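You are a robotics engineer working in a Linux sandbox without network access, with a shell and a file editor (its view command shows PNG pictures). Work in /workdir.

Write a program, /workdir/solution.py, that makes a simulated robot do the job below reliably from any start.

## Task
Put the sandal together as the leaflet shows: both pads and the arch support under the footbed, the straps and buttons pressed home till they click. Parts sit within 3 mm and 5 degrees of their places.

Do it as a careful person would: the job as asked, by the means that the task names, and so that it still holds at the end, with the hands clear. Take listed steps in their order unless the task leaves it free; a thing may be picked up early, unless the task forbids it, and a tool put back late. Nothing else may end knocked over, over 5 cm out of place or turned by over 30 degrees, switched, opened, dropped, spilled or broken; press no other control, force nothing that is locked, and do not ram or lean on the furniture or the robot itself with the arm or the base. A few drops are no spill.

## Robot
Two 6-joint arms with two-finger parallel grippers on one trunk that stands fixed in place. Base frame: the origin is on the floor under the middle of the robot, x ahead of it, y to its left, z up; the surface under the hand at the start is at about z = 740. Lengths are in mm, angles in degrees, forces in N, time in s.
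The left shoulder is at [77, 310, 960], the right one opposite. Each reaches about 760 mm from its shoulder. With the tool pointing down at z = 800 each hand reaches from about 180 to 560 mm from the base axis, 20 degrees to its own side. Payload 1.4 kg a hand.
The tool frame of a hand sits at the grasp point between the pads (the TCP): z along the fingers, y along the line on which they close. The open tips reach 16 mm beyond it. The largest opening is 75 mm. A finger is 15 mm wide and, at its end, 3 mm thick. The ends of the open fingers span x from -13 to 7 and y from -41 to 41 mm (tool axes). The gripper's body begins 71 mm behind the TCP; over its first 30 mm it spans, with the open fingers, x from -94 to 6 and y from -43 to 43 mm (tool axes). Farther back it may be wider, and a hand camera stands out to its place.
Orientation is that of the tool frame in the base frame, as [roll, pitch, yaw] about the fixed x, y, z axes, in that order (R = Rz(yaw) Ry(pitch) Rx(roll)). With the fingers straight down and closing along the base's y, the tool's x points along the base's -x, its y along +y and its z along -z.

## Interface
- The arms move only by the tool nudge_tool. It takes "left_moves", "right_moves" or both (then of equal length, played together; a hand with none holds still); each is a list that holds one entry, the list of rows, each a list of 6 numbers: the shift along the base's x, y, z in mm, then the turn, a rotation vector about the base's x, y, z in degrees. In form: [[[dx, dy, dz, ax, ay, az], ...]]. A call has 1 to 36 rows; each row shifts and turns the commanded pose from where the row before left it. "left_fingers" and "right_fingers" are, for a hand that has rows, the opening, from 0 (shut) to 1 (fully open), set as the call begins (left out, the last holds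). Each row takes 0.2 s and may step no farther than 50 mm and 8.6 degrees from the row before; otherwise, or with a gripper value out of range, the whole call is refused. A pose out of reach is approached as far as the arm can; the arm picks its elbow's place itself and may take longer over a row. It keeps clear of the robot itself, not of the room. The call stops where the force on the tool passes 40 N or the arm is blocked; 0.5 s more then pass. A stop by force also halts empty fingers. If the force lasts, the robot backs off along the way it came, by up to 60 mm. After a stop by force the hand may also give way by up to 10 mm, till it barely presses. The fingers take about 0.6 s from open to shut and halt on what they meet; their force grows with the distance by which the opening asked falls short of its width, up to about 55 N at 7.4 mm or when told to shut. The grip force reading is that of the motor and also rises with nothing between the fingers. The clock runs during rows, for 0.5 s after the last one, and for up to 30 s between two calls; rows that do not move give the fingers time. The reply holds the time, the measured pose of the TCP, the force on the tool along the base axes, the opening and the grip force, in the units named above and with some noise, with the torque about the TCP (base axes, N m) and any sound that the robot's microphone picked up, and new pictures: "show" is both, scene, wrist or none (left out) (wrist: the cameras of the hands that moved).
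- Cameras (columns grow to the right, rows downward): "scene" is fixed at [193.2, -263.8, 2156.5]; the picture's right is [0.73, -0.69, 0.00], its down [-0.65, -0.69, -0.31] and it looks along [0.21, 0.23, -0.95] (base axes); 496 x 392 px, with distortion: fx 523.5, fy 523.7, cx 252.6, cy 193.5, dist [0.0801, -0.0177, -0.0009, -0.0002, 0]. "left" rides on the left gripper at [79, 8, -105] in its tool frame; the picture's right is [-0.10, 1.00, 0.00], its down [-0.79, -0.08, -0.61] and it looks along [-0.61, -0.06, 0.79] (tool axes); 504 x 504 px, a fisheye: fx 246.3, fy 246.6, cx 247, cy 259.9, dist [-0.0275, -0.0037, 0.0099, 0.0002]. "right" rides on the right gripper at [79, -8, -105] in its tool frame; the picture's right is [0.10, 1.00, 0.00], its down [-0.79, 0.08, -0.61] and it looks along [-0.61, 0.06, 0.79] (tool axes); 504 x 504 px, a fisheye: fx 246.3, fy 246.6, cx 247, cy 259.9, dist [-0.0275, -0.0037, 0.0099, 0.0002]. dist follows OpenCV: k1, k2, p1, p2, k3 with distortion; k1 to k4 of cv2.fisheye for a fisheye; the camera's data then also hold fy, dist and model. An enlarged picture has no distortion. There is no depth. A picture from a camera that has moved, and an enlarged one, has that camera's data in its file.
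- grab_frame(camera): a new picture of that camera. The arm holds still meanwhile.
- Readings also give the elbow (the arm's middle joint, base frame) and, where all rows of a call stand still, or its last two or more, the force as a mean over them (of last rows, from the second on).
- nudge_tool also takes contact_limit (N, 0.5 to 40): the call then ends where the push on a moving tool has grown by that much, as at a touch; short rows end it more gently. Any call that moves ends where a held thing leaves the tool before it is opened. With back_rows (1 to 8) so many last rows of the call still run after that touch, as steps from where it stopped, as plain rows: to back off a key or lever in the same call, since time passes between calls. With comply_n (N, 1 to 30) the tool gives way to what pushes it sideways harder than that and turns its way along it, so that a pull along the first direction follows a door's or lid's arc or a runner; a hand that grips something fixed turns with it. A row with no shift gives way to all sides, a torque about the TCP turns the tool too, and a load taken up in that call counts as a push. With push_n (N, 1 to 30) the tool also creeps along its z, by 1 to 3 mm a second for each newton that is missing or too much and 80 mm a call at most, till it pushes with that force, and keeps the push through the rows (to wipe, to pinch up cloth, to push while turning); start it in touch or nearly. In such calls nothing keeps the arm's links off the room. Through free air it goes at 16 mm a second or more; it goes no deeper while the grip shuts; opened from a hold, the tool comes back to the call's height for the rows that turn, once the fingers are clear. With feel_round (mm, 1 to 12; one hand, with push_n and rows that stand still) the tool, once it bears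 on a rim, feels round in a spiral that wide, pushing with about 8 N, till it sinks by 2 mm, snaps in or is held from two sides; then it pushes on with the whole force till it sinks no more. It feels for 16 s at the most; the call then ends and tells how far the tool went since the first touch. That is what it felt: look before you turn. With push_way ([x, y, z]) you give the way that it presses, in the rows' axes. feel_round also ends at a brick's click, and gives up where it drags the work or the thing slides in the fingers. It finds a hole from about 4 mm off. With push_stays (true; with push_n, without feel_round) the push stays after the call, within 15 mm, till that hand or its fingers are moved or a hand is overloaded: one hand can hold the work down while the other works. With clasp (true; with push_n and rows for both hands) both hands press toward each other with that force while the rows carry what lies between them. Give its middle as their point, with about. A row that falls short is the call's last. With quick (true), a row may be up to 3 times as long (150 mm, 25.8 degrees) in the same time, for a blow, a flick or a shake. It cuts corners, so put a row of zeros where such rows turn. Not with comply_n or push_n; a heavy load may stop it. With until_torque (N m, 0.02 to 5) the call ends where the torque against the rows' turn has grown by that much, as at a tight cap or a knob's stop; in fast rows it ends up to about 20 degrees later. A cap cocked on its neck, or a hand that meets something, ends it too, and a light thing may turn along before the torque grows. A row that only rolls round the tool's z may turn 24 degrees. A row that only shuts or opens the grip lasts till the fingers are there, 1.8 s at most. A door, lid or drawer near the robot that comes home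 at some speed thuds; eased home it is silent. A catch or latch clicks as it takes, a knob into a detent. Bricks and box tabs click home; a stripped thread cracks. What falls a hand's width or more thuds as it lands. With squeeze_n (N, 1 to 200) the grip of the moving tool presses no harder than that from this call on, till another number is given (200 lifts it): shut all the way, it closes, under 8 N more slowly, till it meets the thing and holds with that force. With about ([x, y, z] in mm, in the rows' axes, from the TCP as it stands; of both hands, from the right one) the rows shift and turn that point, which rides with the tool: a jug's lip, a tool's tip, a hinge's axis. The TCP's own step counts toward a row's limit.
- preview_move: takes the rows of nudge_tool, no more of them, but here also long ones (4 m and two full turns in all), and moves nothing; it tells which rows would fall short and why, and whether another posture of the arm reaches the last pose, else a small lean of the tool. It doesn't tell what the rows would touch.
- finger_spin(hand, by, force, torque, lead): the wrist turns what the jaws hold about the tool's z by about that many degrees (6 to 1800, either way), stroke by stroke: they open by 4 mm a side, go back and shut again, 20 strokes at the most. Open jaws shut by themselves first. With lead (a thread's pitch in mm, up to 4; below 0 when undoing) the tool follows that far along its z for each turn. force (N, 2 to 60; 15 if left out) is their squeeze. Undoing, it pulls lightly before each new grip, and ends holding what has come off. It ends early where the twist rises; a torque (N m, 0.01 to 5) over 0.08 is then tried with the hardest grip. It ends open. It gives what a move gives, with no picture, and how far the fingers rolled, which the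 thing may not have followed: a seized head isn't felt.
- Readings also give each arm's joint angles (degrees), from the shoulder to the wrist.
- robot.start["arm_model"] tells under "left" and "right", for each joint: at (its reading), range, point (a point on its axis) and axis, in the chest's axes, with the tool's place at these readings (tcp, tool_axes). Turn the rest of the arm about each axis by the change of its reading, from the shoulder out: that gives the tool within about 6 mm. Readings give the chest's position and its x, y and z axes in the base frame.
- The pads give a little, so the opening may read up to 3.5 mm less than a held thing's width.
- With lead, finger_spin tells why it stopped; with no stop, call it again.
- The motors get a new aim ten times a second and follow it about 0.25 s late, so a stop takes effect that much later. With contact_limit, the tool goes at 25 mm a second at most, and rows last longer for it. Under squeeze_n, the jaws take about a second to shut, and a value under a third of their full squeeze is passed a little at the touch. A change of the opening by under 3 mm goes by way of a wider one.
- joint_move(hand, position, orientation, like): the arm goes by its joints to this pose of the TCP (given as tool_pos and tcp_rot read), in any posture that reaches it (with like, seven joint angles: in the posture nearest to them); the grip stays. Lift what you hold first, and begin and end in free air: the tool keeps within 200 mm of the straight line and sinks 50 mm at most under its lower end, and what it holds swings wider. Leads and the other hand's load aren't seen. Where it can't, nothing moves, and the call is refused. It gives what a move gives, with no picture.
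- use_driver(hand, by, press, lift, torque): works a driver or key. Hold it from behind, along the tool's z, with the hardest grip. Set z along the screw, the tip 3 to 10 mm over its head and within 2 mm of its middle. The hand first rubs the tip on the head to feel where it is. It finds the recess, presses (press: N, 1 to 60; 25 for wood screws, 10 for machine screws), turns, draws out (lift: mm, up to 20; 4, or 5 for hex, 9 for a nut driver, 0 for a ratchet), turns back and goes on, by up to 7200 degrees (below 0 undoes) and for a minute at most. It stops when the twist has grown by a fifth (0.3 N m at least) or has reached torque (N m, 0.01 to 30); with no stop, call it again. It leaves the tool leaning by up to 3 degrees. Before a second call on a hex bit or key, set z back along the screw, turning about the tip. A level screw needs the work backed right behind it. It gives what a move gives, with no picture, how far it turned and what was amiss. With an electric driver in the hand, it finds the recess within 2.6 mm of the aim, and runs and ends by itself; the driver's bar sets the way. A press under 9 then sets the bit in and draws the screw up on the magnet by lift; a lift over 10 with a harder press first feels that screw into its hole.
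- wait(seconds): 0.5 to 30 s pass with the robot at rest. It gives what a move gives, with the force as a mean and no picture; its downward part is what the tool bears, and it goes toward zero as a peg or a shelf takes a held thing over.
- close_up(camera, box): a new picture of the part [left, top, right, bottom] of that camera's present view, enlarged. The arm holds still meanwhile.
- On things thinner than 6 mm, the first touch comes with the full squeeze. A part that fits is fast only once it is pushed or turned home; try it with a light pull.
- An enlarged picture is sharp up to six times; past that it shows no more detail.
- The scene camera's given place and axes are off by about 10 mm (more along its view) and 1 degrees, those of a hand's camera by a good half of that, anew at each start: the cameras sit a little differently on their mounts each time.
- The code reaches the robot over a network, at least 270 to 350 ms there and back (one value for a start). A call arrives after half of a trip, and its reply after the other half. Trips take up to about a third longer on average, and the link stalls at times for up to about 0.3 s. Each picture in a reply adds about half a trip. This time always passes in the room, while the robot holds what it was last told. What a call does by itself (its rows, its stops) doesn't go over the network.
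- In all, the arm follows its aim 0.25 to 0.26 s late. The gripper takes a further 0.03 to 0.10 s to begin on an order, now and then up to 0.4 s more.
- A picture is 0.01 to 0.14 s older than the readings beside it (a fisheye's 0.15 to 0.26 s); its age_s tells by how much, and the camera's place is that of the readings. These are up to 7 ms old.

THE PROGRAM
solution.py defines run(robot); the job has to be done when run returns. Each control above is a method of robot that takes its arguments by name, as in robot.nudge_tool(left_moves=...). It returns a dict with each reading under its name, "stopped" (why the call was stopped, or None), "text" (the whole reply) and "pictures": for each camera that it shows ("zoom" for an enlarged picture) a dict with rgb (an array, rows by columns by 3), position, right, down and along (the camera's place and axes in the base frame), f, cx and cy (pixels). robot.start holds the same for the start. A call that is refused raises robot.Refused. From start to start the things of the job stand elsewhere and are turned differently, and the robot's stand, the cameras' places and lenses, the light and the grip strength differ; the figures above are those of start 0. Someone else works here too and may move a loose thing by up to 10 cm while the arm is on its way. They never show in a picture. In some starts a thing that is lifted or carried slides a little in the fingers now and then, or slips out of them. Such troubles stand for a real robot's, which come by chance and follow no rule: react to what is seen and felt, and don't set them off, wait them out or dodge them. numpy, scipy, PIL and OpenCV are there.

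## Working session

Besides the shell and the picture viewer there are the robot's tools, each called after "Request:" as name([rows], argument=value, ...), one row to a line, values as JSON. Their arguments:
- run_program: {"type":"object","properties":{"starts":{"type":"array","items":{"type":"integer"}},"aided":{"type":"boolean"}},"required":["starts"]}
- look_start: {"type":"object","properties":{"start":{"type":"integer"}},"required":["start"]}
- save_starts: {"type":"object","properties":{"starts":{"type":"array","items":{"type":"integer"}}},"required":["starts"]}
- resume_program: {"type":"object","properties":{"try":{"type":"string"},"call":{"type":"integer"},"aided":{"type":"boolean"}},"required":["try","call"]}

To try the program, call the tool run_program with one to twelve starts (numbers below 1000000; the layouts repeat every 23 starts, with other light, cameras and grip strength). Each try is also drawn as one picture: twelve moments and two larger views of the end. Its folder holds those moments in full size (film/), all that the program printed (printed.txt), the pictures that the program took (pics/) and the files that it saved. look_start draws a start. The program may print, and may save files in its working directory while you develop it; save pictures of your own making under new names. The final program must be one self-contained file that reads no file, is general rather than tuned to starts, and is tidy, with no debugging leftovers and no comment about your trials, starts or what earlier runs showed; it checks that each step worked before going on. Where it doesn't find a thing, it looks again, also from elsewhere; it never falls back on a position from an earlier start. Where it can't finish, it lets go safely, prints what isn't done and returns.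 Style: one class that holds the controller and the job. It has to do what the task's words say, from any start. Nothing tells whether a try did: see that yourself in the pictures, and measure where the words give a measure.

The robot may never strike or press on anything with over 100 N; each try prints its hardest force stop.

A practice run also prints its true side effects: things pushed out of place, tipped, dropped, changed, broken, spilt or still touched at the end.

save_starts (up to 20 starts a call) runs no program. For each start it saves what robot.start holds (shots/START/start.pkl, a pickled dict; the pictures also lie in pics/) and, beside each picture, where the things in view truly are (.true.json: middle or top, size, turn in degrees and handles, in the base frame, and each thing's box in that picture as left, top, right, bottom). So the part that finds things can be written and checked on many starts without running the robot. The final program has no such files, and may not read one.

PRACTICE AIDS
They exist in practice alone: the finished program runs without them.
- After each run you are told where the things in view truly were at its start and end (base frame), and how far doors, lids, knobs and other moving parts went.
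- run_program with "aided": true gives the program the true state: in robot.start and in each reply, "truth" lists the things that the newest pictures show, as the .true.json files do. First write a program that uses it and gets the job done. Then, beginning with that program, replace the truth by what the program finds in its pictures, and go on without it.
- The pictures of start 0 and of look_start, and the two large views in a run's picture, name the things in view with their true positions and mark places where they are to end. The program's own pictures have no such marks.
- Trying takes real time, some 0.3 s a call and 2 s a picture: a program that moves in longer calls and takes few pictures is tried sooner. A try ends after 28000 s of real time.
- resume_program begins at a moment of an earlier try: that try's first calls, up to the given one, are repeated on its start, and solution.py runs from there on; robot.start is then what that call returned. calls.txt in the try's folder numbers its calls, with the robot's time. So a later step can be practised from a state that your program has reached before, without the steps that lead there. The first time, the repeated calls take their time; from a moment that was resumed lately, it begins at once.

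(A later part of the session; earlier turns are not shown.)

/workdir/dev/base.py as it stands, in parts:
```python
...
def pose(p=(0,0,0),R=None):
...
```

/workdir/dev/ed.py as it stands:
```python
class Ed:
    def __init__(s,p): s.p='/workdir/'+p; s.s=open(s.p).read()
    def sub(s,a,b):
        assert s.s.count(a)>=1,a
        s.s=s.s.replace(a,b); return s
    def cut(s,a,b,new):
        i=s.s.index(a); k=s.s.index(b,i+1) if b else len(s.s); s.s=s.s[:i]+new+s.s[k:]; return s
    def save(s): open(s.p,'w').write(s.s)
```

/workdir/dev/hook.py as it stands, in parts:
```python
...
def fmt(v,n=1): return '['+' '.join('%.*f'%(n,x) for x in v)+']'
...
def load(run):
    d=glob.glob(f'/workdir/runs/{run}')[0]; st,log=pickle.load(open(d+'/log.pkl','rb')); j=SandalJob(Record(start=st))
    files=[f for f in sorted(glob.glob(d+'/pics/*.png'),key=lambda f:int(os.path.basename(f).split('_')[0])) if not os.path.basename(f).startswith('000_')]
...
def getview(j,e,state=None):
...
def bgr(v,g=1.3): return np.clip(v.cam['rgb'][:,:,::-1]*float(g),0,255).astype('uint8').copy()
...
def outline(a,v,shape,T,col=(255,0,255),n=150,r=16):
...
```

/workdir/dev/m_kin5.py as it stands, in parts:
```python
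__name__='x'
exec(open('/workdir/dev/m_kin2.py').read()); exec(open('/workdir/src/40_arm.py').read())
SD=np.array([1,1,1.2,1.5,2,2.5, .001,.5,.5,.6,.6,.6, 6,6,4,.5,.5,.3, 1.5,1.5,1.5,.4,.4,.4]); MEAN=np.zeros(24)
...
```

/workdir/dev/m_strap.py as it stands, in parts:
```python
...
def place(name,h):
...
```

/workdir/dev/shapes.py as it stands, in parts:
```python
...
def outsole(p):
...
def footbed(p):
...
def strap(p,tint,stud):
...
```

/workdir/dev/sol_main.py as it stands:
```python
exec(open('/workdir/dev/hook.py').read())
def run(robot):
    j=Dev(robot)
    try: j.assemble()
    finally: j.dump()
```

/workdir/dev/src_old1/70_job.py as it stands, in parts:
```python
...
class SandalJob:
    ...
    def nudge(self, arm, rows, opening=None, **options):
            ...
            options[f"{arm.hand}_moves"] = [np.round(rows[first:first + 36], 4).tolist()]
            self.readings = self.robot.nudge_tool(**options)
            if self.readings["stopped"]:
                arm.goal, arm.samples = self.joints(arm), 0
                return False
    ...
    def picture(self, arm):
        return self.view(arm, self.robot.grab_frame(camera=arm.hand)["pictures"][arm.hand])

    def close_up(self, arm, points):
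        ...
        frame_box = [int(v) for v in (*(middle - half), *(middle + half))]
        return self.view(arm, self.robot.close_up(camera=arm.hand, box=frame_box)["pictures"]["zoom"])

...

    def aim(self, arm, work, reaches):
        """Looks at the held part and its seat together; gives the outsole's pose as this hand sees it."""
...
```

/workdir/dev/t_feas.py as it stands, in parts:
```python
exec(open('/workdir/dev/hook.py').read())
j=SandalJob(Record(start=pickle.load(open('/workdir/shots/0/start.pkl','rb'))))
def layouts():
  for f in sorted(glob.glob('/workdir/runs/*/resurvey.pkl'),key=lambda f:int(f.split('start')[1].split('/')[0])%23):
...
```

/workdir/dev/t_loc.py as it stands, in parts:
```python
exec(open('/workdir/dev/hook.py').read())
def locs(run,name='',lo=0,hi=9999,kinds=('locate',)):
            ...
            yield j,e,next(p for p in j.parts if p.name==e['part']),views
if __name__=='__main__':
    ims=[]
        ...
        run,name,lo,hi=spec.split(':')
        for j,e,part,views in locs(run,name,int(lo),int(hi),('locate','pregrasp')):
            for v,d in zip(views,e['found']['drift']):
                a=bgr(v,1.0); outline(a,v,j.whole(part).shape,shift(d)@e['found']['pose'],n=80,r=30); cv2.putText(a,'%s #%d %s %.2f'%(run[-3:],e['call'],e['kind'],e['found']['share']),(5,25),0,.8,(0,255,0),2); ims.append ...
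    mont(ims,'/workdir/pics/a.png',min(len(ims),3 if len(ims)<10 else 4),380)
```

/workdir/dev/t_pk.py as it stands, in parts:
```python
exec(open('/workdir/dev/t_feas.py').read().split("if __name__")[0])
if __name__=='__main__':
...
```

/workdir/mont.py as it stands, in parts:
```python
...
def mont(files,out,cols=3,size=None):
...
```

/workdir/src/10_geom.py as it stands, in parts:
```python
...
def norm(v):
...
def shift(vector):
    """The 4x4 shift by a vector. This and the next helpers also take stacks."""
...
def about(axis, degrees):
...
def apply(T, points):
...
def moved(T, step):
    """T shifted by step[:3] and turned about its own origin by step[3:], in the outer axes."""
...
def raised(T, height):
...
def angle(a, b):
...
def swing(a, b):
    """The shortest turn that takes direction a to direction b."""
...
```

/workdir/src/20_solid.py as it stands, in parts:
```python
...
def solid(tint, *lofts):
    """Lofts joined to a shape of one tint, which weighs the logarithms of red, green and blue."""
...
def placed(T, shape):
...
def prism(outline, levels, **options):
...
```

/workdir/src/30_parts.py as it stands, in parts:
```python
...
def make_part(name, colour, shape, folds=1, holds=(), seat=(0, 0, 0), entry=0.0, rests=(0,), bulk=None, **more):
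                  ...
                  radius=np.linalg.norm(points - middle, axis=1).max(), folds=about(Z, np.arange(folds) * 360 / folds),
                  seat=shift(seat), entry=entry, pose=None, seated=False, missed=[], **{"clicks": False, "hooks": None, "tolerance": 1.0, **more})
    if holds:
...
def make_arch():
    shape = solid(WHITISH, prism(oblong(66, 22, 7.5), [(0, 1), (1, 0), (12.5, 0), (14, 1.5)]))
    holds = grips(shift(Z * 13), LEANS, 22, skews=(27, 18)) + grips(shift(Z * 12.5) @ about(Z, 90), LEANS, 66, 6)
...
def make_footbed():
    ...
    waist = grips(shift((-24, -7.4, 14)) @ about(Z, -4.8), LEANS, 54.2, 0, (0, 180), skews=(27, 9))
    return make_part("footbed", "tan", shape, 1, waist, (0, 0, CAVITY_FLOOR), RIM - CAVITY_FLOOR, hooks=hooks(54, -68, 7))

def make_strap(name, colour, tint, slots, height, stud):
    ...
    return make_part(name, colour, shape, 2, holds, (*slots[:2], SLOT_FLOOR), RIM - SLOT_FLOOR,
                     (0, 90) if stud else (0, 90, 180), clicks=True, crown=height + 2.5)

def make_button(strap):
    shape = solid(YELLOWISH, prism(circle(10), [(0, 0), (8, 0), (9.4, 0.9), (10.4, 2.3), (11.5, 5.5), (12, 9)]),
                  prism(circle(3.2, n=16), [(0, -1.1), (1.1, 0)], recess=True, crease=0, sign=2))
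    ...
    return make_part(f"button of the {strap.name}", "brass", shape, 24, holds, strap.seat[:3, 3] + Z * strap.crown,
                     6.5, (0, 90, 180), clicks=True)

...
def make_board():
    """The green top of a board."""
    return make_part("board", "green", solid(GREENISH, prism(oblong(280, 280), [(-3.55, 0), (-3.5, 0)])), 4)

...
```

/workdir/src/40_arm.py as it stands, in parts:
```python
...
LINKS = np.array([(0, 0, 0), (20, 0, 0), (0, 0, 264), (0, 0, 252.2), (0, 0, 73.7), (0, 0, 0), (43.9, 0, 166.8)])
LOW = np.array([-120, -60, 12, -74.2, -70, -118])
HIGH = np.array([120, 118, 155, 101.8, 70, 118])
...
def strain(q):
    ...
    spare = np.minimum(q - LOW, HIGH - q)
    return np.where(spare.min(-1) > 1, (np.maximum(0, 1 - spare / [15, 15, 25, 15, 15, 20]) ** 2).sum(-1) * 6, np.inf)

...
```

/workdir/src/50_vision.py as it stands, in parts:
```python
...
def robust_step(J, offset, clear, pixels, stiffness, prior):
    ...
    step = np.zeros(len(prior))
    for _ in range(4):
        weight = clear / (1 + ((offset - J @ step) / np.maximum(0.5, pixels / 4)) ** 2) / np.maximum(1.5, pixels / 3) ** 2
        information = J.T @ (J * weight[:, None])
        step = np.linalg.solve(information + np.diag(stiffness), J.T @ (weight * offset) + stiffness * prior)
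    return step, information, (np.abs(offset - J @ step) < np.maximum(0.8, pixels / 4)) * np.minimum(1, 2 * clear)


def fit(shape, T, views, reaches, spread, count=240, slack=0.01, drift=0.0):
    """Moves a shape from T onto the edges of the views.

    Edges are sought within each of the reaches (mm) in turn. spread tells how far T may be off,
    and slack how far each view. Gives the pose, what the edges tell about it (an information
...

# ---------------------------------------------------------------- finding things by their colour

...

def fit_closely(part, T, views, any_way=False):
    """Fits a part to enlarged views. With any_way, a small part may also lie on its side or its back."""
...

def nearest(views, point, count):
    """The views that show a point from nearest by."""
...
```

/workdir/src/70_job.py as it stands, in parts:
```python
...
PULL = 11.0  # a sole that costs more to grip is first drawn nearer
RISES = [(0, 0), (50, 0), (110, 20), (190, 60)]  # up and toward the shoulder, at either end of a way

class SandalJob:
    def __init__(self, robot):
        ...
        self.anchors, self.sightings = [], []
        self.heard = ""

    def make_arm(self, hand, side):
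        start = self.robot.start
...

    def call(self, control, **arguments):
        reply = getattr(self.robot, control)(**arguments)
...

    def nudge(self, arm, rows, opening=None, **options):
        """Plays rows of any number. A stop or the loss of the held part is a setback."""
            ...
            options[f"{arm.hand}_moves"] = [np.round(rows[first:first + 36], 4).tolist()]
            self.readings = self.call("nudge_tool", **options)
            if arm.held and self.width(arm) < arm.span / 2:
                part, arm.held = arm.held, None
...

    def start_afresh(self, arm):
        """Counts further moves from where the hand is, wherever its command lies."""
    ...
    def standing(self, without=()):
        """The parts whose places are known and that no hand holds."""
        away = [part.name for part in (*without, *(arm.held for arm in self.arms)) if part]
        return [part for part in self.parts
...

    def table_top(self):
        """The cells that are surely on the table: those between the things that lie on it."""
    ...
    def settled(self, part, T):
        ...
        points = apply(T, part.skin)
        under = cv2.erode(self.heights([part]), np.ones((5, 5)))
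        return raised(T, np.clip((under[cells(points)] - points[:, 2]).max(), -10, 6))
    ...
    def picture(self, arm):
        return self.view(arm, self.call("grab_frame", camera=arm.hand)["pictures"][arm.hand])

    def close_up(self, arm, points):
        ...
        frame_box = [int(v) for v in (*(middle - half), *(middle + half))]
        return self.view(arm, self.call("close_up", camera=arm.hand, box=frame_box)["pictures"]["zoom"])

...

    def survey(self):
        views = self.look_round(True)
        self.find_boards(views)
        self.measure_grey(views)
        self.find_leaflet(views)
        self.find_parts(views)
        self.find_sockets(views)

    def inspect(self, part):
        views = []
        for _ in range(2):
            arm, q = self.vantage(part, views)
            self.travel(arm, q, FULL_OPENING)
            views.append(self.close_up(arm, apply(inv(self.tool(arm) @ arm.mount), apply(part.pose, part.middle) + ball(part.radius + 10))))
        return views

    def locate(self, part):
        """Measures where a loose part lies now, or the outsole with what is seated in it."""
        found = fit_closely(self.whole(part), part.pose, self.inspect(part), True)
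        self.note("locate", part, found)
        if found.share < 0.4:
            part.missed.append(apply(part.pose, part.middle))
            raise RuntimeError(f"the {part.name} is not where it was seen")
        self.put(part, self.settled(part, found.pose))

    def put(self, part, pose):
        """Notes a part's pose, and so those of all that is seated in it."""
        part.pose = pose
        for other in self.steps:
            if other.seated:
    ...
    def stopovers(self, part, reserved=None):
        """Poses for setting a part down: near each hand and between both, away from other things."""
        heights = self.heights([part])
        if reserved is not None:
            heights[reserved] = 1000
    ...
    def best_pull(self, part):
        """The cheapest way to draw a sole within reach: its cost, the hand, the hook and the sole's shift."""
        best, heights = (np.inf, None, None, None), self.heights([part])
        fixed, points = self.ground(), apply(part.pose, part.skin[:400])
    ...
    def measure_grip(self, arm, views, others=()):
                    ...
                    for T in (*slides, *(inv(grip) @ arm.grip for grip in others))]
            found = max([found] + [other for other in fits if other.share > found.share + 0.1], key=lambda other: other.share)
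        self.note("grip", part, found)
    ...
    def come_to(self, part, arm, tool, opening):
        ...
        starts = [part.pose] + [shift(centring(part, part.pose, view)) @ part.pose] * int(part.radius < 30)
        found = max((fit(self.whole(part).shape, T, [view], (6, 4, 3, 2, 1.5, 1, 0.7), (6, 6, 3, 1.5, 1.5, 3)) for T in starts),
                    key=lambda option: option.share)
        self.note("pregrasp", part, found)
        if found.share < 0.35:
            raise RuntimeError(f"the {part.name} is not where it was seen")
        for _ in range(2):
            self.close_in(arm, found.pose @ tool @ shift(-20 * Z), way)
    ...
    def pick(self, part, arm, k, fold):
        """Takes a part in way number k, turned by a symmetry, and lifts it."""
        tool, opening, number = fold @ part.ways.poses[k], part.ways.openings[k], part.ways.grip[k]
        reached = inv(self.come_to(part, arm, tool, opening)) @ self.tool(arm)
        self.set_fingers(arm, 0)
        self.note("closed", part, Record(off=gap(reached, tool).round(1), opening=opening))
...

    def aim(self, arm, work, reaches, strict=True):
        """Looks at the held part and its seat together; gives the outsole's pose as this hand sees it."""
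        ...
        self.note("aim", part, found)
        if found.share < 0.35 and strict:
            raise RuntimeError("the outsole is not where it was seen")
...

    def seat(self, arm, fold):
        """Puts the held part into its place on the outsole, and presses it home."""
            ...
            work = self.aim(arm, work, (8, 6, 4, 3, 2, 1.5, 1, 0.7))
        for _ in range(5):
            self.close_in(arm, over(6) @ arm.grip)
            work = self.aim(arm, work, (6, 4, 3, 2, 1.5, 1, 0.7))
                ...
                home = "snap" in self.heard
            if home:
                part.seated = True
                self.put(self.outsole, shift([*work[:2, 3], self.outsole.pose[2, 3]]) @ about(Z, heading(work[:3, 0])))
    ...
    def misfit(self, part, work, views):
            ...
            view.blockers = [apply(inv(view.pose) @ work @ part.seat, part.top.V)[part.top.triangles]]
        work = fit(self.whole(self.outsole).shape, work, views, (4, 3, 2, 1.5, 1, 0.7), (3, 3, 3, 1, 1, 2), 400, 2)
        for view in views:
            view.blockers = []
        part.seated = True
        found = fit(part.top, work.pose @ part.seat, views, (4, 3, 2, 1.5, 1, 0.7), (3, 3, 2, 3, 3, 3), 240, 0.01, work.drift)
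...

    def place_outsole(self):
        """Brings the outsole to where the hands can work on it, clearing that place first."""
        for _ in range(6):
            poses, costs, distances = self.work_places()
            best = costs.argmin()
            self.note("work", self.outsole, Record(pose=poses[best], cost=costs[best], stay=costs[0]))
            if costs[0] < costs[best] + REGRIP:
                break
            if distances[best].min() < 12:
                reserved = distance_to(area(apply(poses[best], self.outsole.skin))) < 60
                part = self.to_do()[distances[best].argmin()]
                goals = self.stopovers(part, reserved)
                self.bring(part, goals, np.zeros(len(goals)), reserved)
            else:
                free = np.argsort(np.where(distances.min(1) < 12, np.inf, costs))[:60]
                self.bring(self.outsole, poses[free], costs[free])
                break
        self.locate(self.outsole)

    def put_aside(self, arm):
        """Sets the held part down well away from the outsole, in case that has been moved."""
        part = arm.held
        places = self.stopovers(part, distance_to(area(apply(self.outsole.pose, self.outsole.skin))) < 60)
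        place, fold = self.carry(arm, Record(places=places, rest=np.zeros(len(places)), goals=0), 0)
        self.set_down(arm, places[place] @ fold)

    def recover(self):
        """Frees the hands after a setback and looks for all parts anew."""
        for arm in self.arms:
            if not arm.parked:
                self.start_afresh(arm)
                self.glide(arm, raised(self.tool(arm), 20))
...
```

```bash
cd /workdir && cat > /tmp/e.py <<'E'
import sys; sys.path.insert(0,'/workdir/dev')
from ed import Ed
Ed('src/30_parts.py').sub("prism(oblong(280, 280), [(-3.55, 0), (-3.5, 0)])","prism(oblong(277.6, 277.6), [(0, 0), (0.05, 0)])"
).sub("prism(oblong(66, 22, 7.5), [(0, 1), (1, 0), (12.5, 0), (14, 1.5)])","prism(oblong(66, 22, 7.5), [(14, 1.5), (12.5, 0), (1, 0), (0, 1)], crease=1)"
).sub("prism(circle(10), [(0, 0), (8, 0), (9.4, 0.9), (10.4, 2.3), (11.5, 5.5), (12, 9)])","prism(circle(10), [(12, 9), (11.5, 5.5), (10.4, 2.3), (9.4, 0.9), (8, 0), (0, 0)], crease=4)"
).sub("crown=height + 2.5","crown=height + 4.5").sub("6.5, (0, 90, 180), clicks=True)","4.5, (0, 90, 180), clicks=True)").save()
Ed('src/40_arm.py').sub("LOW = np.array([-120, -60, 12,","LOW = np.array([-120, -60, 23,").save()
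Ed('src/50_vision.py').cut("def fit_closely","def nearest",'''def levelled(part, T):
    """The pose next to T in which a part would lie on a level surface."""
    ups = (part.rests[:, None] @ part.folds)[..., 2, :3].reshape(-1, 3)
    middle = apply(T, part.middle)
    return shift(middle) @ swing(T[:3, :3] @ ups[(ups @ T[2, :3]).argmax()], Z) @ shift(-middle) @ T


def fit_closely(part, T, views, flat):
    """Fits a loose part to enlarged views. On flat ground it takes more to believe that it lies tilted."""
    small, starts = part.radius < 30, [T, levelled(part, T)]
    drift = np.array([centring(part, T, view) for view in views]) if small else 0.0
    if small:
        tilts = [0, 180] + [40, 90, 140] * 6 if len(part.rests) > 1 else [0] + [25] * 6
        turns = about(Z, np.arange(len(tilts)) * 60.0 // 3) @ about(Y, np.array(tilts, float))
        starts = shift(apply(T, part.middle)) @ turns @ shift(-part.middle)
    reaches = (3, 2, 2, 1.5, 1, 0.7) if small else (8, 6, 4, 3, 2, 1.5, 1, 0.7)
    free = best_of(fit(part.shape, start, views, reaches, (8, 20), 140, 3, drift) for start in starts)
    level = best_of(fit(part.shape, levelled(part, start), views, reaches, (8, 8, 8, 0.5, 0.5, 20), 140, 3, drift)
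                    for start in (free.pose, starts[0]))
    return level if level.share + (0.2 if flat else 0.02) > free.share else free


''').sub('''# ---------------------------------------------------------------- finding things by their colour''','''def best_of(fits):
    return max(fits, key=lambda found: found.share)


# ---------------------------------------------------------------- finding things by their colour''').save()
Ed('src/70_job.py').sub("""        found = fit_closely(self.whole(part), part.pose, self.inspect(part), True)
""","""        near = distance_to(area(apply(part.pose, part.skin[:200]))) < 8
        found = fit_closely(self.whole(part), part.pose, self.inspect(part), np.ptp(self.heights([part])[near]) < 1)
""").save()
E
python /tmp/e.py; cat > dev/t_fit.py <<'E'
exec(open('/workdir/dev/t_loc.py').read().split("if __name__")[0])
name=sys.argv[1]; ims=[]
for d in sorted(sum((glob.glob('/workdir/runs/'+r) for r in sys.argv[2:]),[])):
    run=os.path.basename(d)
    if not os.path.exists(d+'/log.pkl'): continue
    _,log=load(run)
    for j,e,part,views in locs(run,name):
        tr=next(x for x in log if x['kind']=='call' and x['call']==e['call'])['reply'].get('truth') or []
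        tr=[t for t in tr if name[:4] in t['name'] and norm(np.subtract(t['centre'],apply(part.pose,part.middle)))<40]
        near = distance_to(area(apply(part.pose, part.skin[:200]))) < 8; flat=np.ptp(j.heights([part])[near]) < 1
        f=fit_closely(j.whole(part),part.pose,views,flat)
        print(run,e['call'],'flat',flat,'old %.2f tilt %.0f | new %.2f tilt %.0f z %.0f'%(e['found']['share'],angle(e['found']['pose'][:3,2],Z),f.share,angle(f.pose[:3,2],Z),apply(f.pose,part.middle)[2]),'true',[(t['tilt'],t['centre'][2]) for t in tr])
        if f.share<0.8:
          for v,dr in zip(views,f.drift):
            a=bgr(v,1.0); outline(a,v,j.whole(part).shape,shift(dr)@f.pose,n=100,r=26); cv2.putText(a,'%s #%d %.2f'%(run[-3:],e['call'],f.share),(5,25),0,.8,(0,255,0),2); ims.append(a)
if ims: mont(ims[:12],'/workdir/pics/%s.png'%name[:4],4,380)
E
python dev/t_fit.py arch '02[01]_*' > /tmp/a.txt & python dev/t_fit.py button '02[01]_*' >/tmp/b.txt; wait; cat /tmp/a.txt /tmp/b.txt
```

```text
020_start162 222 flat True old 0.68 tilt 0 | new 0.70 tilt 0 z 750 true [(0, 747.0)]
020_start163 165 flat False old 0.68 tilt 12 | new 0.69 tilt 11 z 755 true [(10, 753.0)]
020_start164 77 flat False old 0.71 tilt 2 | new 0.60 tilt 0 z 757 true [(0, 756.0)]
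020_start165 226 flat True old 0.55 tilt 3 | new 0.66 tilt 0 z 758 true [(0, 756.0)]
020_start166 110 flat True old 0.33 tilt 3 | new 0.29 tilt 0 z 756 true []
020_start166 153 flat True old 0.50 tilt 12 | new 0.35 tilt 0 z 761 true []
020_start166 197 flat True old 0.69 tilt 2 | new 0.68 tilt 0 z 759 true [(0, 756.0)]
020_start168 98 flat True old 0.69 tilt 2 | new 0.60 tilt 0 z 758 true [(0, 756.0)]
020_start168 119 flat True old 0.70 tilt 1 | new 0.68 tilt 0 z 760 true [(0, 756.0)]
021_start164 79 flat False old 0.71 tilt 3 | new 0.66 tilt 0 z 757 true [(0, 756.0)]
021_start166 99 flat True old 0.69 tilt 0 | new 0.71 tilt 0 z 758 true [(0, 756.0)]
021_start169 100 flat True old 0.41 tilt 31 | new 0.69 tilt 0 z 747 true [(0, 747.0)]
021_start169 147 flat True old 0.72 tilt 20 | new 0.64 tilt 0 z 749 true [(0, 747.0)]
021_start169 199 flat True old 0.69 tilt 17 | new 0.65 tilt 0 z 749 true [(0, 747.0)]
021_start169 251 flat True old 0.69 tilt 19 | new 0.66 tilt 0 z 749 true [(0, 747.0)]
021_start174 78 flat True old 0.76 tilt 6 | new 0.71 tilt 0 z 758 true [(0, 756.0)]
021_start174 124 flat False old 0.71 tilt 7 | new 0.71 tilt 1 z 757 true [(0, 756.0)]
021_start174 177 flat False old 0.66 tilt 4 | new 0.69 tilt 0 z 758 true [(0, 756.0)]
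021_start176 79 flat True old 0.66 tilt 1 | new 0.71 tilt 0 z 759 true [(0, 756.0)]
021_start180 76 flat False old 0.64 tilt 56 | new 0.69 tilt 0 z 758 true [(0, 756.0)]
021_start180 128 flat False old 0.66 tilt 56 | new 0.66 tilt 0 z 757 true [(0, 756.0)]
021_start180 180 flat True old 0.64 tilt 55 | new 0.69 tilt 0 z 757 true [(0, 756.0)]
021_start180 233 flat False old 0.52 tilt 31 | new 0.71 tilt 0 z 759 true [(0, 756.0)]
021_start164 262 flat False old 0.97 tilt 2 | new 0.93 tilt 1 z 759 true [(0, 755.0)]
021_start164 291 flat False old 0.88 tilt 2 | new 0.85 tilt 0 z 761 true [(0, 755.0)]
021_start164 337 flat False old 0.89 tilt 0 | new 0.87 tilt 0 z 760 true [(0, 755.0)]
021_start166 322 flat False old 0.89 tilt 4 | new 0.86 tilt 0 z 760 true [(0, 755.0)]
021_start166 350 flat False old 0.81 tilt 1 | new 0.75 tilt 1 z 752 true [(0, 746.0)]
021_start166 497 flat True old 0.92 tilt 3 | new 0.82 tilt 0 z 760 true [(0, 755.0)]
021_start174 361 flat False old 0.90 tilt 3 | new 0.90 tilt 0 z 759 true [(0, 755.0)]
021_start174 389 flat True old 0.91 tilt 1 | new 0.88 tilt 1 z 759 true [(0, 755.0)]
```

View /workdir/pics/arch.png

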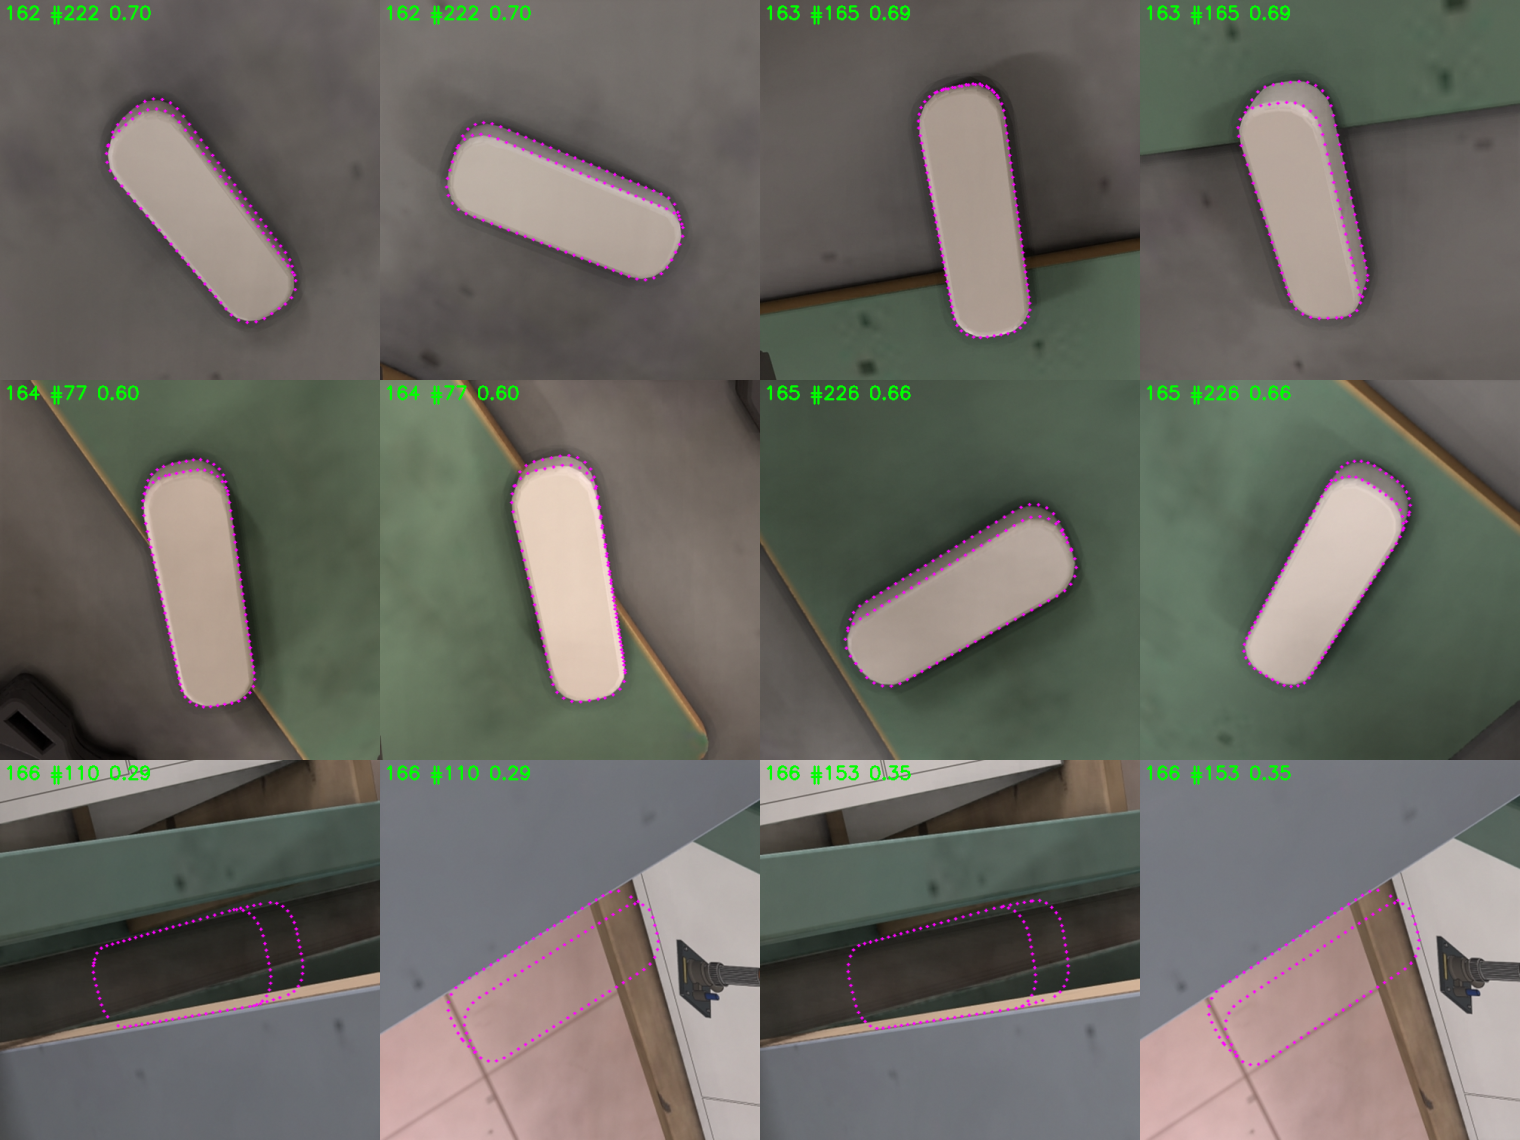

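```bash
cd /workdir && cat > dev/t_pre.py <<'E'
exec(open('/workdir/dev/t_loc.py').read().split("if __name__")[0])
name=sys.argv[1]; ims=[]
for d in sorted(sum((glob.glob('/workdir/runs/'+r) for r in sys.argv[3:]),[])):
    run=os.path.basename(d)
    for j,e,part,(view,) in locs(run,name,kinds=('pregrasp',)):
        P=raised(levelled(part,part.pose),float(sys.argv[2]))
        starts = [P] + [shift(centring(part, P, view)) @ P] * int(part.radius < 30)
        f = best_of(fit(j.whole(part).shape, T, [view], (6, 4, 3, 2, 1.5, 1, 0.7), (6, 6, 3, 1.5, 1.5, 3)) for T in starts)
        print(run,e['call'],'old %.2f'%e['found']['share'],fmt(gap(e['found']['pose'],part.pose)),'new %.2f'%f.share,fmt(gap(f.pose,part.pose)))
        a=bgr(view,1.2); outline(a,view,j.whole(part).shape,f.pose,n=80,r=26); cv2.putText(a,'%s #%d %.2f'%(run[-3:],e['call'],f.share),(5,25),0,.8,(0,255,0),2); ims.append(a)
mont(ims[:12],'/workdir/pics/a.png',4,380)
E
python dev/t_pre.py button 3 '021_*'
```

```text
021_start164 265 old 0.93 [0.0 -0.4 3.1 0.4 -0.9 0.2] new 0.81 [-0.0 -0.4 3.0 1.2 0.1 -0.3]
021_start164 294 old 0.26 [-2.0 -5.2 -8.4 0.4 0.3 1.2] new 0.93 [-0.8 1.8 5.2 2.9 -1.0 0.3]
021_start164 340 old 0.37 [0.9 -3.4 -8.7 2.1 1.0 0.1] new 0.94 [0.1 3.5 5.6 1.2 0.1 -0.8]
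021_start166 325 old 0.91 [0.5 -0.8 5.2 0.1 0.2 -1.0] new 0.78 [0.4 -0.9 5.0 -4.3 1.4 -0.2]
021_start166 353 old 0.37 [1.2 -4.3 -6.0 -0.3 0.4 -0.3] new 0.80 [0.9 1.5 6.3 0.9 -0.4 -0.3]
021_start166 500 old 0.92 [-0.6 0.0 5.5 -0.1 -0.4 0.5] new 0.80 [-0.6 0.0 5.2 -1.3 0.6 0.1]
021_start174 364 old 0.90 [-0.3 0.0 4.2 0.3 -0.8 -0.3] new 0.77 [-0.2 0.0 4.0 1.4 -0.3 -1.2]
021_start174 392 old 0.89 [-1.0 0.5 5.0 -0.9 -1.2 0.9] new 0.93 [-1.0 0.5 4.7 -0.1 0.6 0.3]
```

View /workdir/pics/a.png

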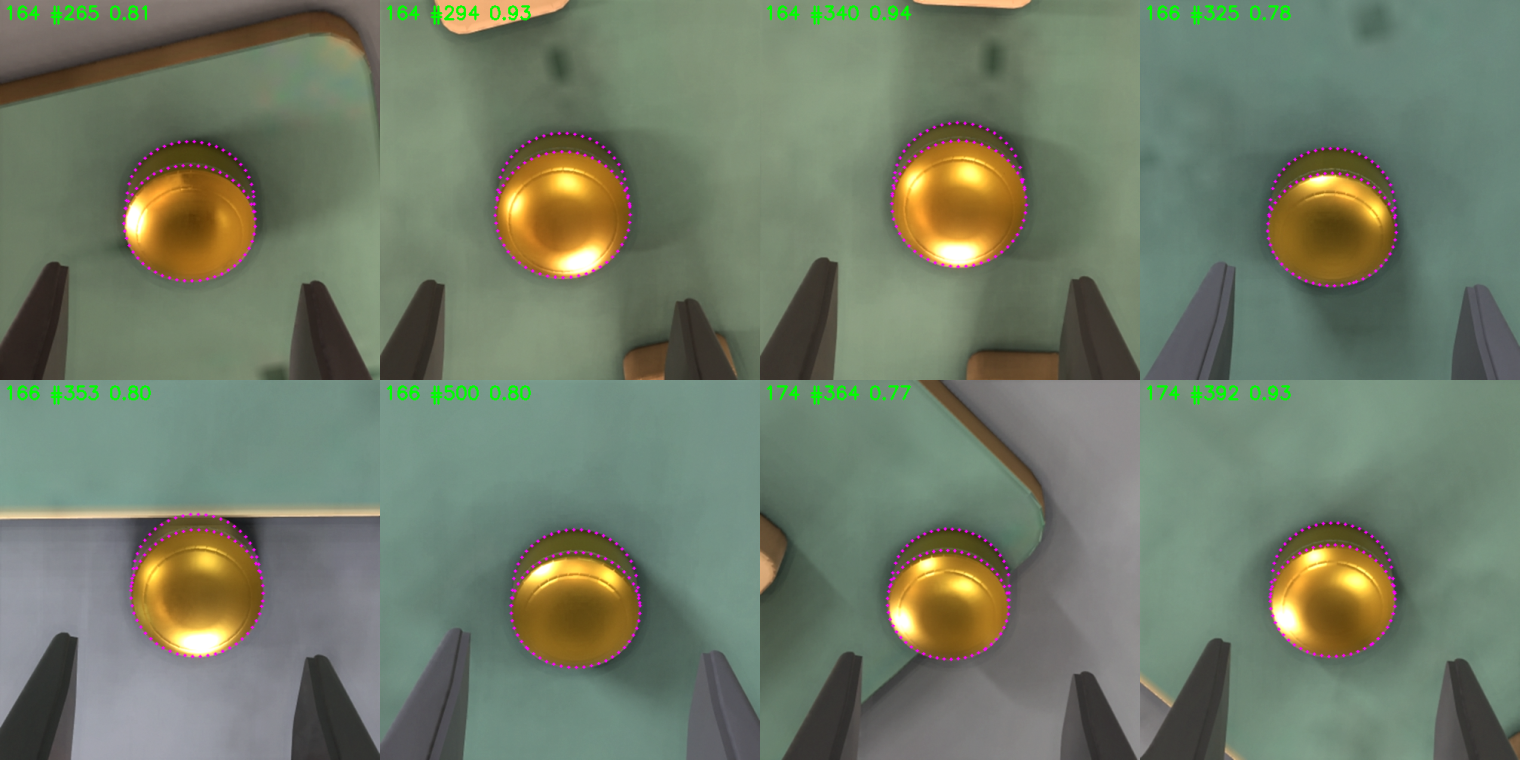

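```bash
cd /workdir && cat > dev/t_bh.py <<'E'
exec(open('/workdir/dev/t_loc.py').read().split("if __name__")[0])
cases=[];held=[]
for run in '021_start164','021_start166','021_start174':
    for j,e,part,(view,) in locs(run,'button',kinds=('pregrasp',)):
        cases.append((raised(levelled(part,part.pose),4.5),view,part))
    j,log=load(run)
    for i,e in enumerate(log):
        if e['kind']=='grip' and e['part'].startswith('button') and len([1 for h in held if h[0]==run])<9:
            vs=[x for x in log[:i] if x['kind']=='view'][-1:]
            v=getview(j,vs[0],e['state']); arm=v.arm
            held.append((run,e['call'],make_view(v.cam,arm.mount,mask=v.mask),inv(arm.grip),j.tool(arm),e['found']))
for lv in [(8,0)],[(8.5,0.15),(8,0)],[(9,0.5),(8,0)],[(9.3,0.8),(8,0)]:
    shape=solid(YELLOWISH, prism(circle(10), [(12, 9), (11.5, 5.5), (10.4, 2.3), (9.4, 0.9)]+lv+[(0, 0)], crease=4))
    fs=[best_of(fit(shape,T,[v],(6,4,3,2,1.5,1,.7),(6,6,3,1.5,1.5,3)) for T in (P,shift(centring(p,P,v))@P)) for P,v,p in cases]
    print(lv,'share',fmt([f.share for f in fs],2),'tilt',fmt([angle(f.pose[:3,2],Z) for f in fs]))
    fs=[fit(placed(G,shape),np.eye(4),[v],(3,2,1.5,1,.7),(1.5,.4,1.5,1.5,3,1.5)) for _,_,v,G,_,_ in held]
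    print('   held',fmt([f.share for f in fs],2)); print('   tilt',fmt([angle((T@f.pose@G)[:3,2],Z) for f,(_,_,v,G,T,_) in zip(fs,held)],1))
print([(h[0][-3:],h[1]) for h in held])
E
python dev/t_bh.py
```

```text
[(8, 0)] share [0.80 0.93 0.94 0.83 0.80 0.79 0.86 0.92] tilt [2.0 1.0 0.9 1.3 0.6 1.9 1.0 1.8]
   held [0.95 0.92 0.94 0.93 0.59 0.96 0.96 0.95 0.95 0.88 0.92 0.91 0.48 0.85 0.66 0.65 0.63 0.95 0.88 0.88 0.90 0.91 0.84 0.91 0.97]
   tilt [3.5 1.0 1.7 2.4 6.0 3.8 2.3 1.9 2.9 0.2 0.7 0.7 16.9 1.7 0.9 3.5 2.0 3.1 0.1 1.7 1.6 2.7 0.4 0.7 4.6]
[(8.5, 0.15), (8, 0)] share [0.86 0.95 0.95 0.90 0.87 0.82 0.88 0.91] tilt [1.5 1.0 1.0 0.7 2.0 2.1 1.1 0.6]
   held [0.94 0.91 0.93 0.92 0.50 0.95 0.96 0.93 0.95 0.87 0.90 0.89 0.39 0.86 0.66 0.65 0.65 0.95 0.87 0.86 0.88 0.89 0.84 0.91 0.97]
   tilt [5.9 3.4 4.1 4.8 4.0 1.9 0.4 0.2 5.2 2.1 1.6 2.8 2.7 1.0 0.6 2.6 1.1 5.3 2.0 1.2 0.7 4.9 2.2 2.2 2.1]
[(9, 0.5), (8, 0)] share [0.72 0.82 0.80 0.76 0.72 0.69 0.70 0.72] tilt [5.1 4.3 4.3 4.4 4.8 5.7 5.0 3.7]
   held [0.86 0.79 0.81 0.81 0.55 0.82 0.82 0.83 0.85 0.84 0.84 0.86 0.51 0.80 0.66 0.63 0.64 0.89 0.86 0.86 0.89 0.87 0.83 0.87 0.99]
   tilt [9.5 7.0 7.8 8.4 0.9 2.1 3.2 3.5 8.9 5.8 5.2 6.3 1.1 4.1 0.1 2.4 0.7 8.9 5.6 4.3 4.3 8.5 5.8 5.8 2.1]
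[(9.3, 0.8), (8, 0)] share [0.65 0.52 0.52 0.67 0.38 0.64 0.61 0.59] tilt [7.1 6.5 6.6 6.6 0.7 6.5 6.7 5.7]
   held [0.77 0.77 0.78 0.74 0.48 0.60 0.64 0.61 0.75 0.78 0.79 0.77 0.53 0.63 0.64 0.65 0.67 0.82 0.81 0.78 0.81 0.80 0.79 0.82 0.84]
   tilt [11.9 9.3 10.0 10.7 2.2 4.4 5.7 5.8 11.2 8.1 7.6 8.5 3.4 6.4 0.3 1.9 0.6 11.4 8.0 6.8 6.8 10.9 8.2 8.1 4.5]
[('164', 271), ('164', 275), ('164', 278), ('164', 283), ('164', 346), ('164', 351), ('164', 354), ('164', 358), ('166', 331), ('166', 335), ('166', 338), ('166', 342), ('166', 359), ('166', 364), ('166', 367), ('166', 372), ('166', 375), ('174', 370), ('174', 374), ('174', 377), ('174', 381), ('174', 398), ('174', 402), ('174', 405), ('174', 411)]
```

```bash
cd /workdir && cat > /tmp/e.py <<'E'
import sys; sys.path.insert(0,'/workdir/dev')
from ed import Ed
Ed('src/30_parts.py').sub("(9.4, 0.9), (8, 0), (0, 0)], crease=4","(9.4, 0.9), (8.2, 0), (0, 0)], crease=4").save()
Ed('src/40_arm.py').sub("(np.maximum(0, 1 - spare / [15, 15, 25, 15, 15, 20]) ** 2).sum(-1) * 6","np.maximum(0, 1 - spare / [15, 15, 28, 15, 15, 20]) ** 2 @ [6, 6, 10, 6, 6, 6]").save()
e=Ed('src/70_job.py')
e.sub('''        self.heard = ""

    def make_arm''','''        self.clicked = False
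        self.setbacks = (RuntimeError, robot.Refused)

    def make_arm''')
e.cut('    def call(self','    def nudge(','')
e.sub('''self.call("grab_frame", camera=arm.hand)''','self.robot.grab_frame(camera=arm.hand)')
e.sub('''self.call("close_up", camera=arm.hand, box=frame_box)''','self.robot.close_up(camera=arm.hand, box=frame_box)')
e.sub('''            self.readings = self.call("nudge_tool", **options)
''','''            self.readings = self.robot.nudge_tool(**options)
            self.listen(arm)
''')
e.sub('''    def start_afresh''','''    def listen(self, arm):
        """Notes whether the held part has clicked home. What pops out is the fastened part nearest to the hand."""
        heard = self.readings.get("heard") or ""
        fastened = [part for part in self.steps if part.seated and part.clicks]
        if "pop" in heard and "snap" not in heard and not (self.clicked and arm.held) and fastened:
            part = min(fastened, key=lambda part: norm(apply(part.pose, part.middle) - self.tool(arm)[:3, 3]))
            part.seated = False
            raise RuntimeError(f"the {part.name} has come loose")
        if "snap" in heard or "pop" in heard:
            self.clicked = heard.rfind("snap") > heard.rfind("pop")

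    def start_afresh''')
e.cut('''        away = [part.name for part in (*without''','''    def table_top''','''        held = [part for arm in self.arms if arm.held for part in self.with_contents(arm.held)]
        away = [part.name for part in (*without, *held)]
        return [part for part in self.parts if part.pose is not None and part.name not in away]

    def with_contents(self, part):
        return [part] + [other for other in self.steps if other.seated and part is self.outsole]

''')
e.sub("under = cv2.erode(self.heights([part]), np.ones((5, 5)))","under = cv2.erode(self.heights(self.with_contents(part)), np.ones((5, 5)))")
e.sub("        heights = self.heights([part])\n        if reserved","        heights = self.heights(self.with_contents(part))\n        if reserved")
e.sub("best, heights = (np.inf, None, None, None), self.heights([part])","best, heights = (np.inf, None, None, None), self.heights(self.with_contents(part))")
e.cut('    def survey(self):','    def inspect','''
    def survey(self):
        """Finds all parts; the first time, it also finds what stands about them and calibrates the arms."""
        first = self.outsole.pose is None
        views = self.look_round(first)
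        if first:
            self.find_boards(views)
            self.measure_grey(views)
            self.find_leaflet(views)
        self.find_parts(views)
        if first:
            self.find_sockets(views)
        self.note("survey", self.outsole, Record())

''')
e.cut('    def locate(self','    def put(self','''    def locate(self, part):
        """Measures where a loose part lies now, or the outsole with what is seated in it; gives the views."""
        views = self.inspect(part)
        near = distance_to(area(apply(part.pose, part.skin[:200]))) < 8
        found = fit_closely(self.whole(part), part.pose, views, np.ptp(self.heights(self.with_contents(part))[near]) < 1)
        self.note("locate", part, found)
        if found.share < 0.45:
            part.missed.append(apply(part.pose, part.middle))
            raise RuntimeError(f"the {part.name} is not where it was seen")
        self.put(part, self.settled(part, found.pose))
        return views

''')
e.sub('''        found = max((fit(self.whole(part).shape, T, [view], (6, 4, 3, 2, 1.5, 1, 0.7), (6, 6, 3, 1.5, 1.5, 3)) for T in starts),
                    key=lambda option: option.share)
''','''        found = best_of(fit(self.whole(part).shape, T, [view], (6, 4, 3, 2, 1.5, 1, 0.7), (6, 6, 3, 1.5, 1.5, 3)) for T in starts)
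''').sub('''        if found.share < 0.35:
            raise RuntimeError(f"the {part.name} is not where it was seen")
        for _''','''        if found.share < 0.45:
            raise RuntimeError(f"the {part.name} is not where it was seen")
        for _''')
e.sub("found = max([found] + [other for other in fits if other.share > found.share + 0.1], key=lambda other: other.share)","found = best_of([found] + [other for other in fits if other.share > found.share + 0.1])")
e.sub('''        """Takes a part in way number k, turned by a symmetry, and lifts it."""
        tool, opening, number = fold @ part.ways.poses[k], part.ways.openings[k], part.ways.grip[k]
        reached = inv(self.come_to(part, arm, tool, opening)) @ self.tool(arm)
''','''        """Takes a part in way number k, turned by a symmetry, and lifts it. Another time, another grip comes first."""
        tool, opening, number = fold @ part.ways.poses[k], part.ways.openings[k], part.ways.grip[k]
        reached = inv(self.come_to(part, arm, tool, opening)) @ self.tool(arm)
        part.ways.costs += 1.5 * (part.ways.grip == number)
''')
e.sub("def aim(self, arm, work, reaches, strict=True):","def aim(self, arm, work, reaches):").sub("if found.share < 0.35 and strict:","if found.share < 0.35:")
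e.cut('''        for _ in range(5):
            self.close_in(arm, over(6)''','''            if home:
                part.seated''','''        for _ in range(4):
            self.close_in(arm, over(6) @ arm.grip)
            work = self.aim(arm, work, (6, 4, 3, 2, 1.5, 1, 0.7))
            self.hover(arm, over(4), part.tolerance)
            self.note("ready", part, Record(pose=over(-part.entry)))
            self.clicked = False
            self.press(arm, 8, 7)
            self.note("touch", part, Record(pose=over(-part.entry)))
            entered = (inv(over(0)) @ self.held_pose(arm))[2, 3] < -0.67 * part.entry
            home = self.click_home(arm, entered) if part.clicks else entered
''')
e.sub('''    def seat(self, arm, fold):''','''    def click_home(self, arm, entered):
        """Presses a part that has entered its place harder and harder till it clicks; tells whether it has."""
        for force in 18, 25, 30:
            if entered and not self.clicked:
                self.press(arm, force, 6)
                self.note("pushed", arm.held, Record(pose=self.outsole.pose @ arm.held.seat))
        self.press(arm, 8, 4)
        return self.clicked

    def seat(self, arm, fold):''')
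e.sub('''        work = fit(self.whole(self.outsole).shape, work, views, (4, 3, 2, 1.5, 1, 0.7), (3, 3, 3, 1, 1, 2), 400, 2)
        for view in views:
            view.blockers = []
''','''        rest = self.whole(self.outsole).shape
        work = fit(rest, work, views, (4, 3, 2, 1.5, 1, 0.7), (3, 3, 3, 1, 1, 2), 400, 2)
        for view, drift in zip(views, work.drift):
            view.blockers = [apply(inv(view.pose) @ shift(drift) @ work.pose, rest.V)[rest.triangles]] * part.clicks
''')
e.cut('    def place_outsole','    def put_aside','''    def place_outsole(self):
        """Brings the outsole to where the hands can work on it, clearing that place first.

        It stays where it is while a loose part lies on it, and a sandal half done is less readily moved.
        """
        for _ in range(6):
            poses, costs, distances = self.work_places()
            best = costs.argmin()
            self.note("work", self.outsole, Record(pose=poses[best], cost=costs[best], stay=costs[0]))
            outline = area(apply(self.outsole.pose, self.outsole.skin))
            laden = any(outline[cells(apply(part.pose, part.middle))] for part in self.to_do())
            if laden or costs[0] < costs[best] + REGRIP * (1 + 2 * self.footbed.seated):
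                return
            if distances[best].min() < 12:
                reserved = distance_to(area(apply(poses[best], self.outsole.skin))) < 60
                part = self.to_do()[distances[best].argmin()]
                goals = self.stopovers(part, reserved)
                self.bring(part, goals, np.zeros(len(goals)), reserved)
            else:
                free = np.argsort(np.where(distances.min(1) < 12, np.inf, costs))[:60]
                self.bring(self.outsole, poses[free], costs[free])
                return

    def review(self):
        """Measures where the outsole lies, and makes sure that the topmost of its parts are still in place."""
        views = self.locate(self.outsole)
        for part in self.steps:
            if part.seated and not any(other.seated and part.name in other.covers for other in self.steps):
                self.check(part, self.outsole.pose, views)

''')
e.cut('    def recover(self)',None,'''    def free_hands(self):
        """Takes the hands out of whatever they were doing, setting down what they hold."""
        for arm in self.arms:
            if not arm.parked and self.outsole.pose is not None:
                self.start_afresh(arm)
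                self.drive(arm, self.joint_path(arm, [self.lifted(arm, arm.goal, 20, 0)]))
            if arm.held:
                self.put_aside(arm)

    def assemble(self):
        self.survey()
        if self.to_do():
            self.place_outsole()
        self.review()
        for part in self.to_do():
            self.bring(part)
        self.review()

    def attempt(self, *actions):
        """Does the actions in turn; tells whether they went without a setback."""
        try:
            for action in actions:
                action()
        except self.setbacks as setback:
            print(f"Setback: {setback}.")
            return False
        return True

    def retire(self):
        self.free_hands()
        for arm in self.arms:
            self.park(arm)

    def run(self):
        done = any(self.attempt(self.free_hands, self.assemble) for _ in range(ATTEMPTS))
        any(self.attempt(self.retire) for _ in range(3))
        if done:
            print("The sandal is put together.")
        else:
            print("Not done:", ", ".join(part.name for part in self.to_do()) or "the last look at the sandal")


def run(robot):
    SandalJob(robot).run()
''')
e.sub("RISES = [","ATTEMPTS = 6\nRISES = [")
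e.save()
Ed('src/30_parts.py').sub('''**{"clicks": False, "hooks": None, "tolerance": 1.0, **more}''','''**{"clicks": False, "hooks": None, "tolerance": 1.0, "covers": (), **more}''').sub(
"hooks=hooks(54, -68, 7))",'''hooks=hooks(54, -68, 7),
                     covers=("heel pad", "arch support", "ball pad"))''').sub("clicks=True, crown=height + 4.5)",'clicks=True, covers=("footbed",), crown=height + 4.5)').sub("4.5, (0, 90, 180), clicks=True)","4.5, (0, 90, 180), clicks=True, covers=(strap.name,))").save()
Ed('dev/sol_main.py').sub("j.assemble()","j.run()").save()
Ed('dev/hook.py').sub("j=SandalJob(Record(start=st))","j=SandalJob(Record(start=st,Refused=KeyError))").save()
Ed('dev/t_feas.py').sub("'rb'))))\ndef","'rb')),Refused=KeyError))\ndef").save()
E
python /tmp/e.py; cp dev/sol_main.py solution.py; python dev/t_pk.py; grep -B8 -A3 "#131 arch closed" runs/021_start174/notes.txt | cut -c1-120
```

```text
[('outs', 25, 520, 14), ('heel', 11, 11, 11), ('arch', 22, 550, 22), ('ball', 11, 11, 11), ('foot', 21, 604, 21), ('toe ', 182, 706, 182), ('midd', 188, 712, 188), ('inst', 205, 733, 205), ('butt', 48, 126, 48), ('butt', 48, 126, 48)]
[(2, 75, 3.4), (3, 75, 3.0), (6, 75, 3.8), (7, 75, 3.8), (12, 75, 2.6), (13, 75, 2.5), (14, 75, 2.6), (15, 75, 3.3), (16, 75, 3.7), (20, 75, 3.7), (21, 75, 3.3), (22, 75, 2.5), (23, 75, 2.1), (24, 75, 2.4)]
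0 outs r600 inf (skew 9)
2 outs r537 7 (skew 3); toe  r626 7 (skew 6)
9 foot r580 inf (skew 7)
10 foot r608 18 (skew 9)
11 arch r616 11 (skew 7); toe  r618 7 (skew 6); butt r642 13 (skew 0)
12 outs r637 inf (skew 9)
14 midd r632 11 (skew 11)
16 outs r629 inf (skew 9)
17 arch r579 15 (skew 6)
18 outs r603 17 (skew 10); foot r560 10 (skew 9); butt r291 10 (skew 5)
20 butt r149 21 (skew 6); butt r427 14 (skew 6)
#115 ball find  score=0.62 at=[234. 167. 751.]
#115 bmid find  score=0.38 at=[ 511. -187.  748.]
#115 bins find  score=0.38 at=[ 352. -423.  749.]
#115 outs work [306 -36 740] cost=1.97 stay=12.12
#119 outs locate d[2.4 -0.6 0.8 -0.0 -0.5 0.1] tilt 0 share=0.99
#124 arch locate d[0.4 0.2 -3.2 9.8 1.3 0.5] tilt 7 share=0.71
#124 arch plan  hand=0 k=275 cost=5.83 ease=0.25 skew=5.80
#127 arch pregrasp d[-1.4 -3.2 4.2 -3.8 -1.0 -1.0] tilt 9 share=0.61
#131 arch closed w 20.9 off=[-0.3  0.2  0.4  0.1  0.2 -0.1] opening=35.45
#133 arch grip [1.5 0.2 -4.7 -2.0 -9.0 0.3] share=0.69
#133 arch place  place=0 goals=1 cost=2.15
     #134 stopped in row 8 (left hand): the held thing left the tool; the commanded pose is now the measured one thud
```

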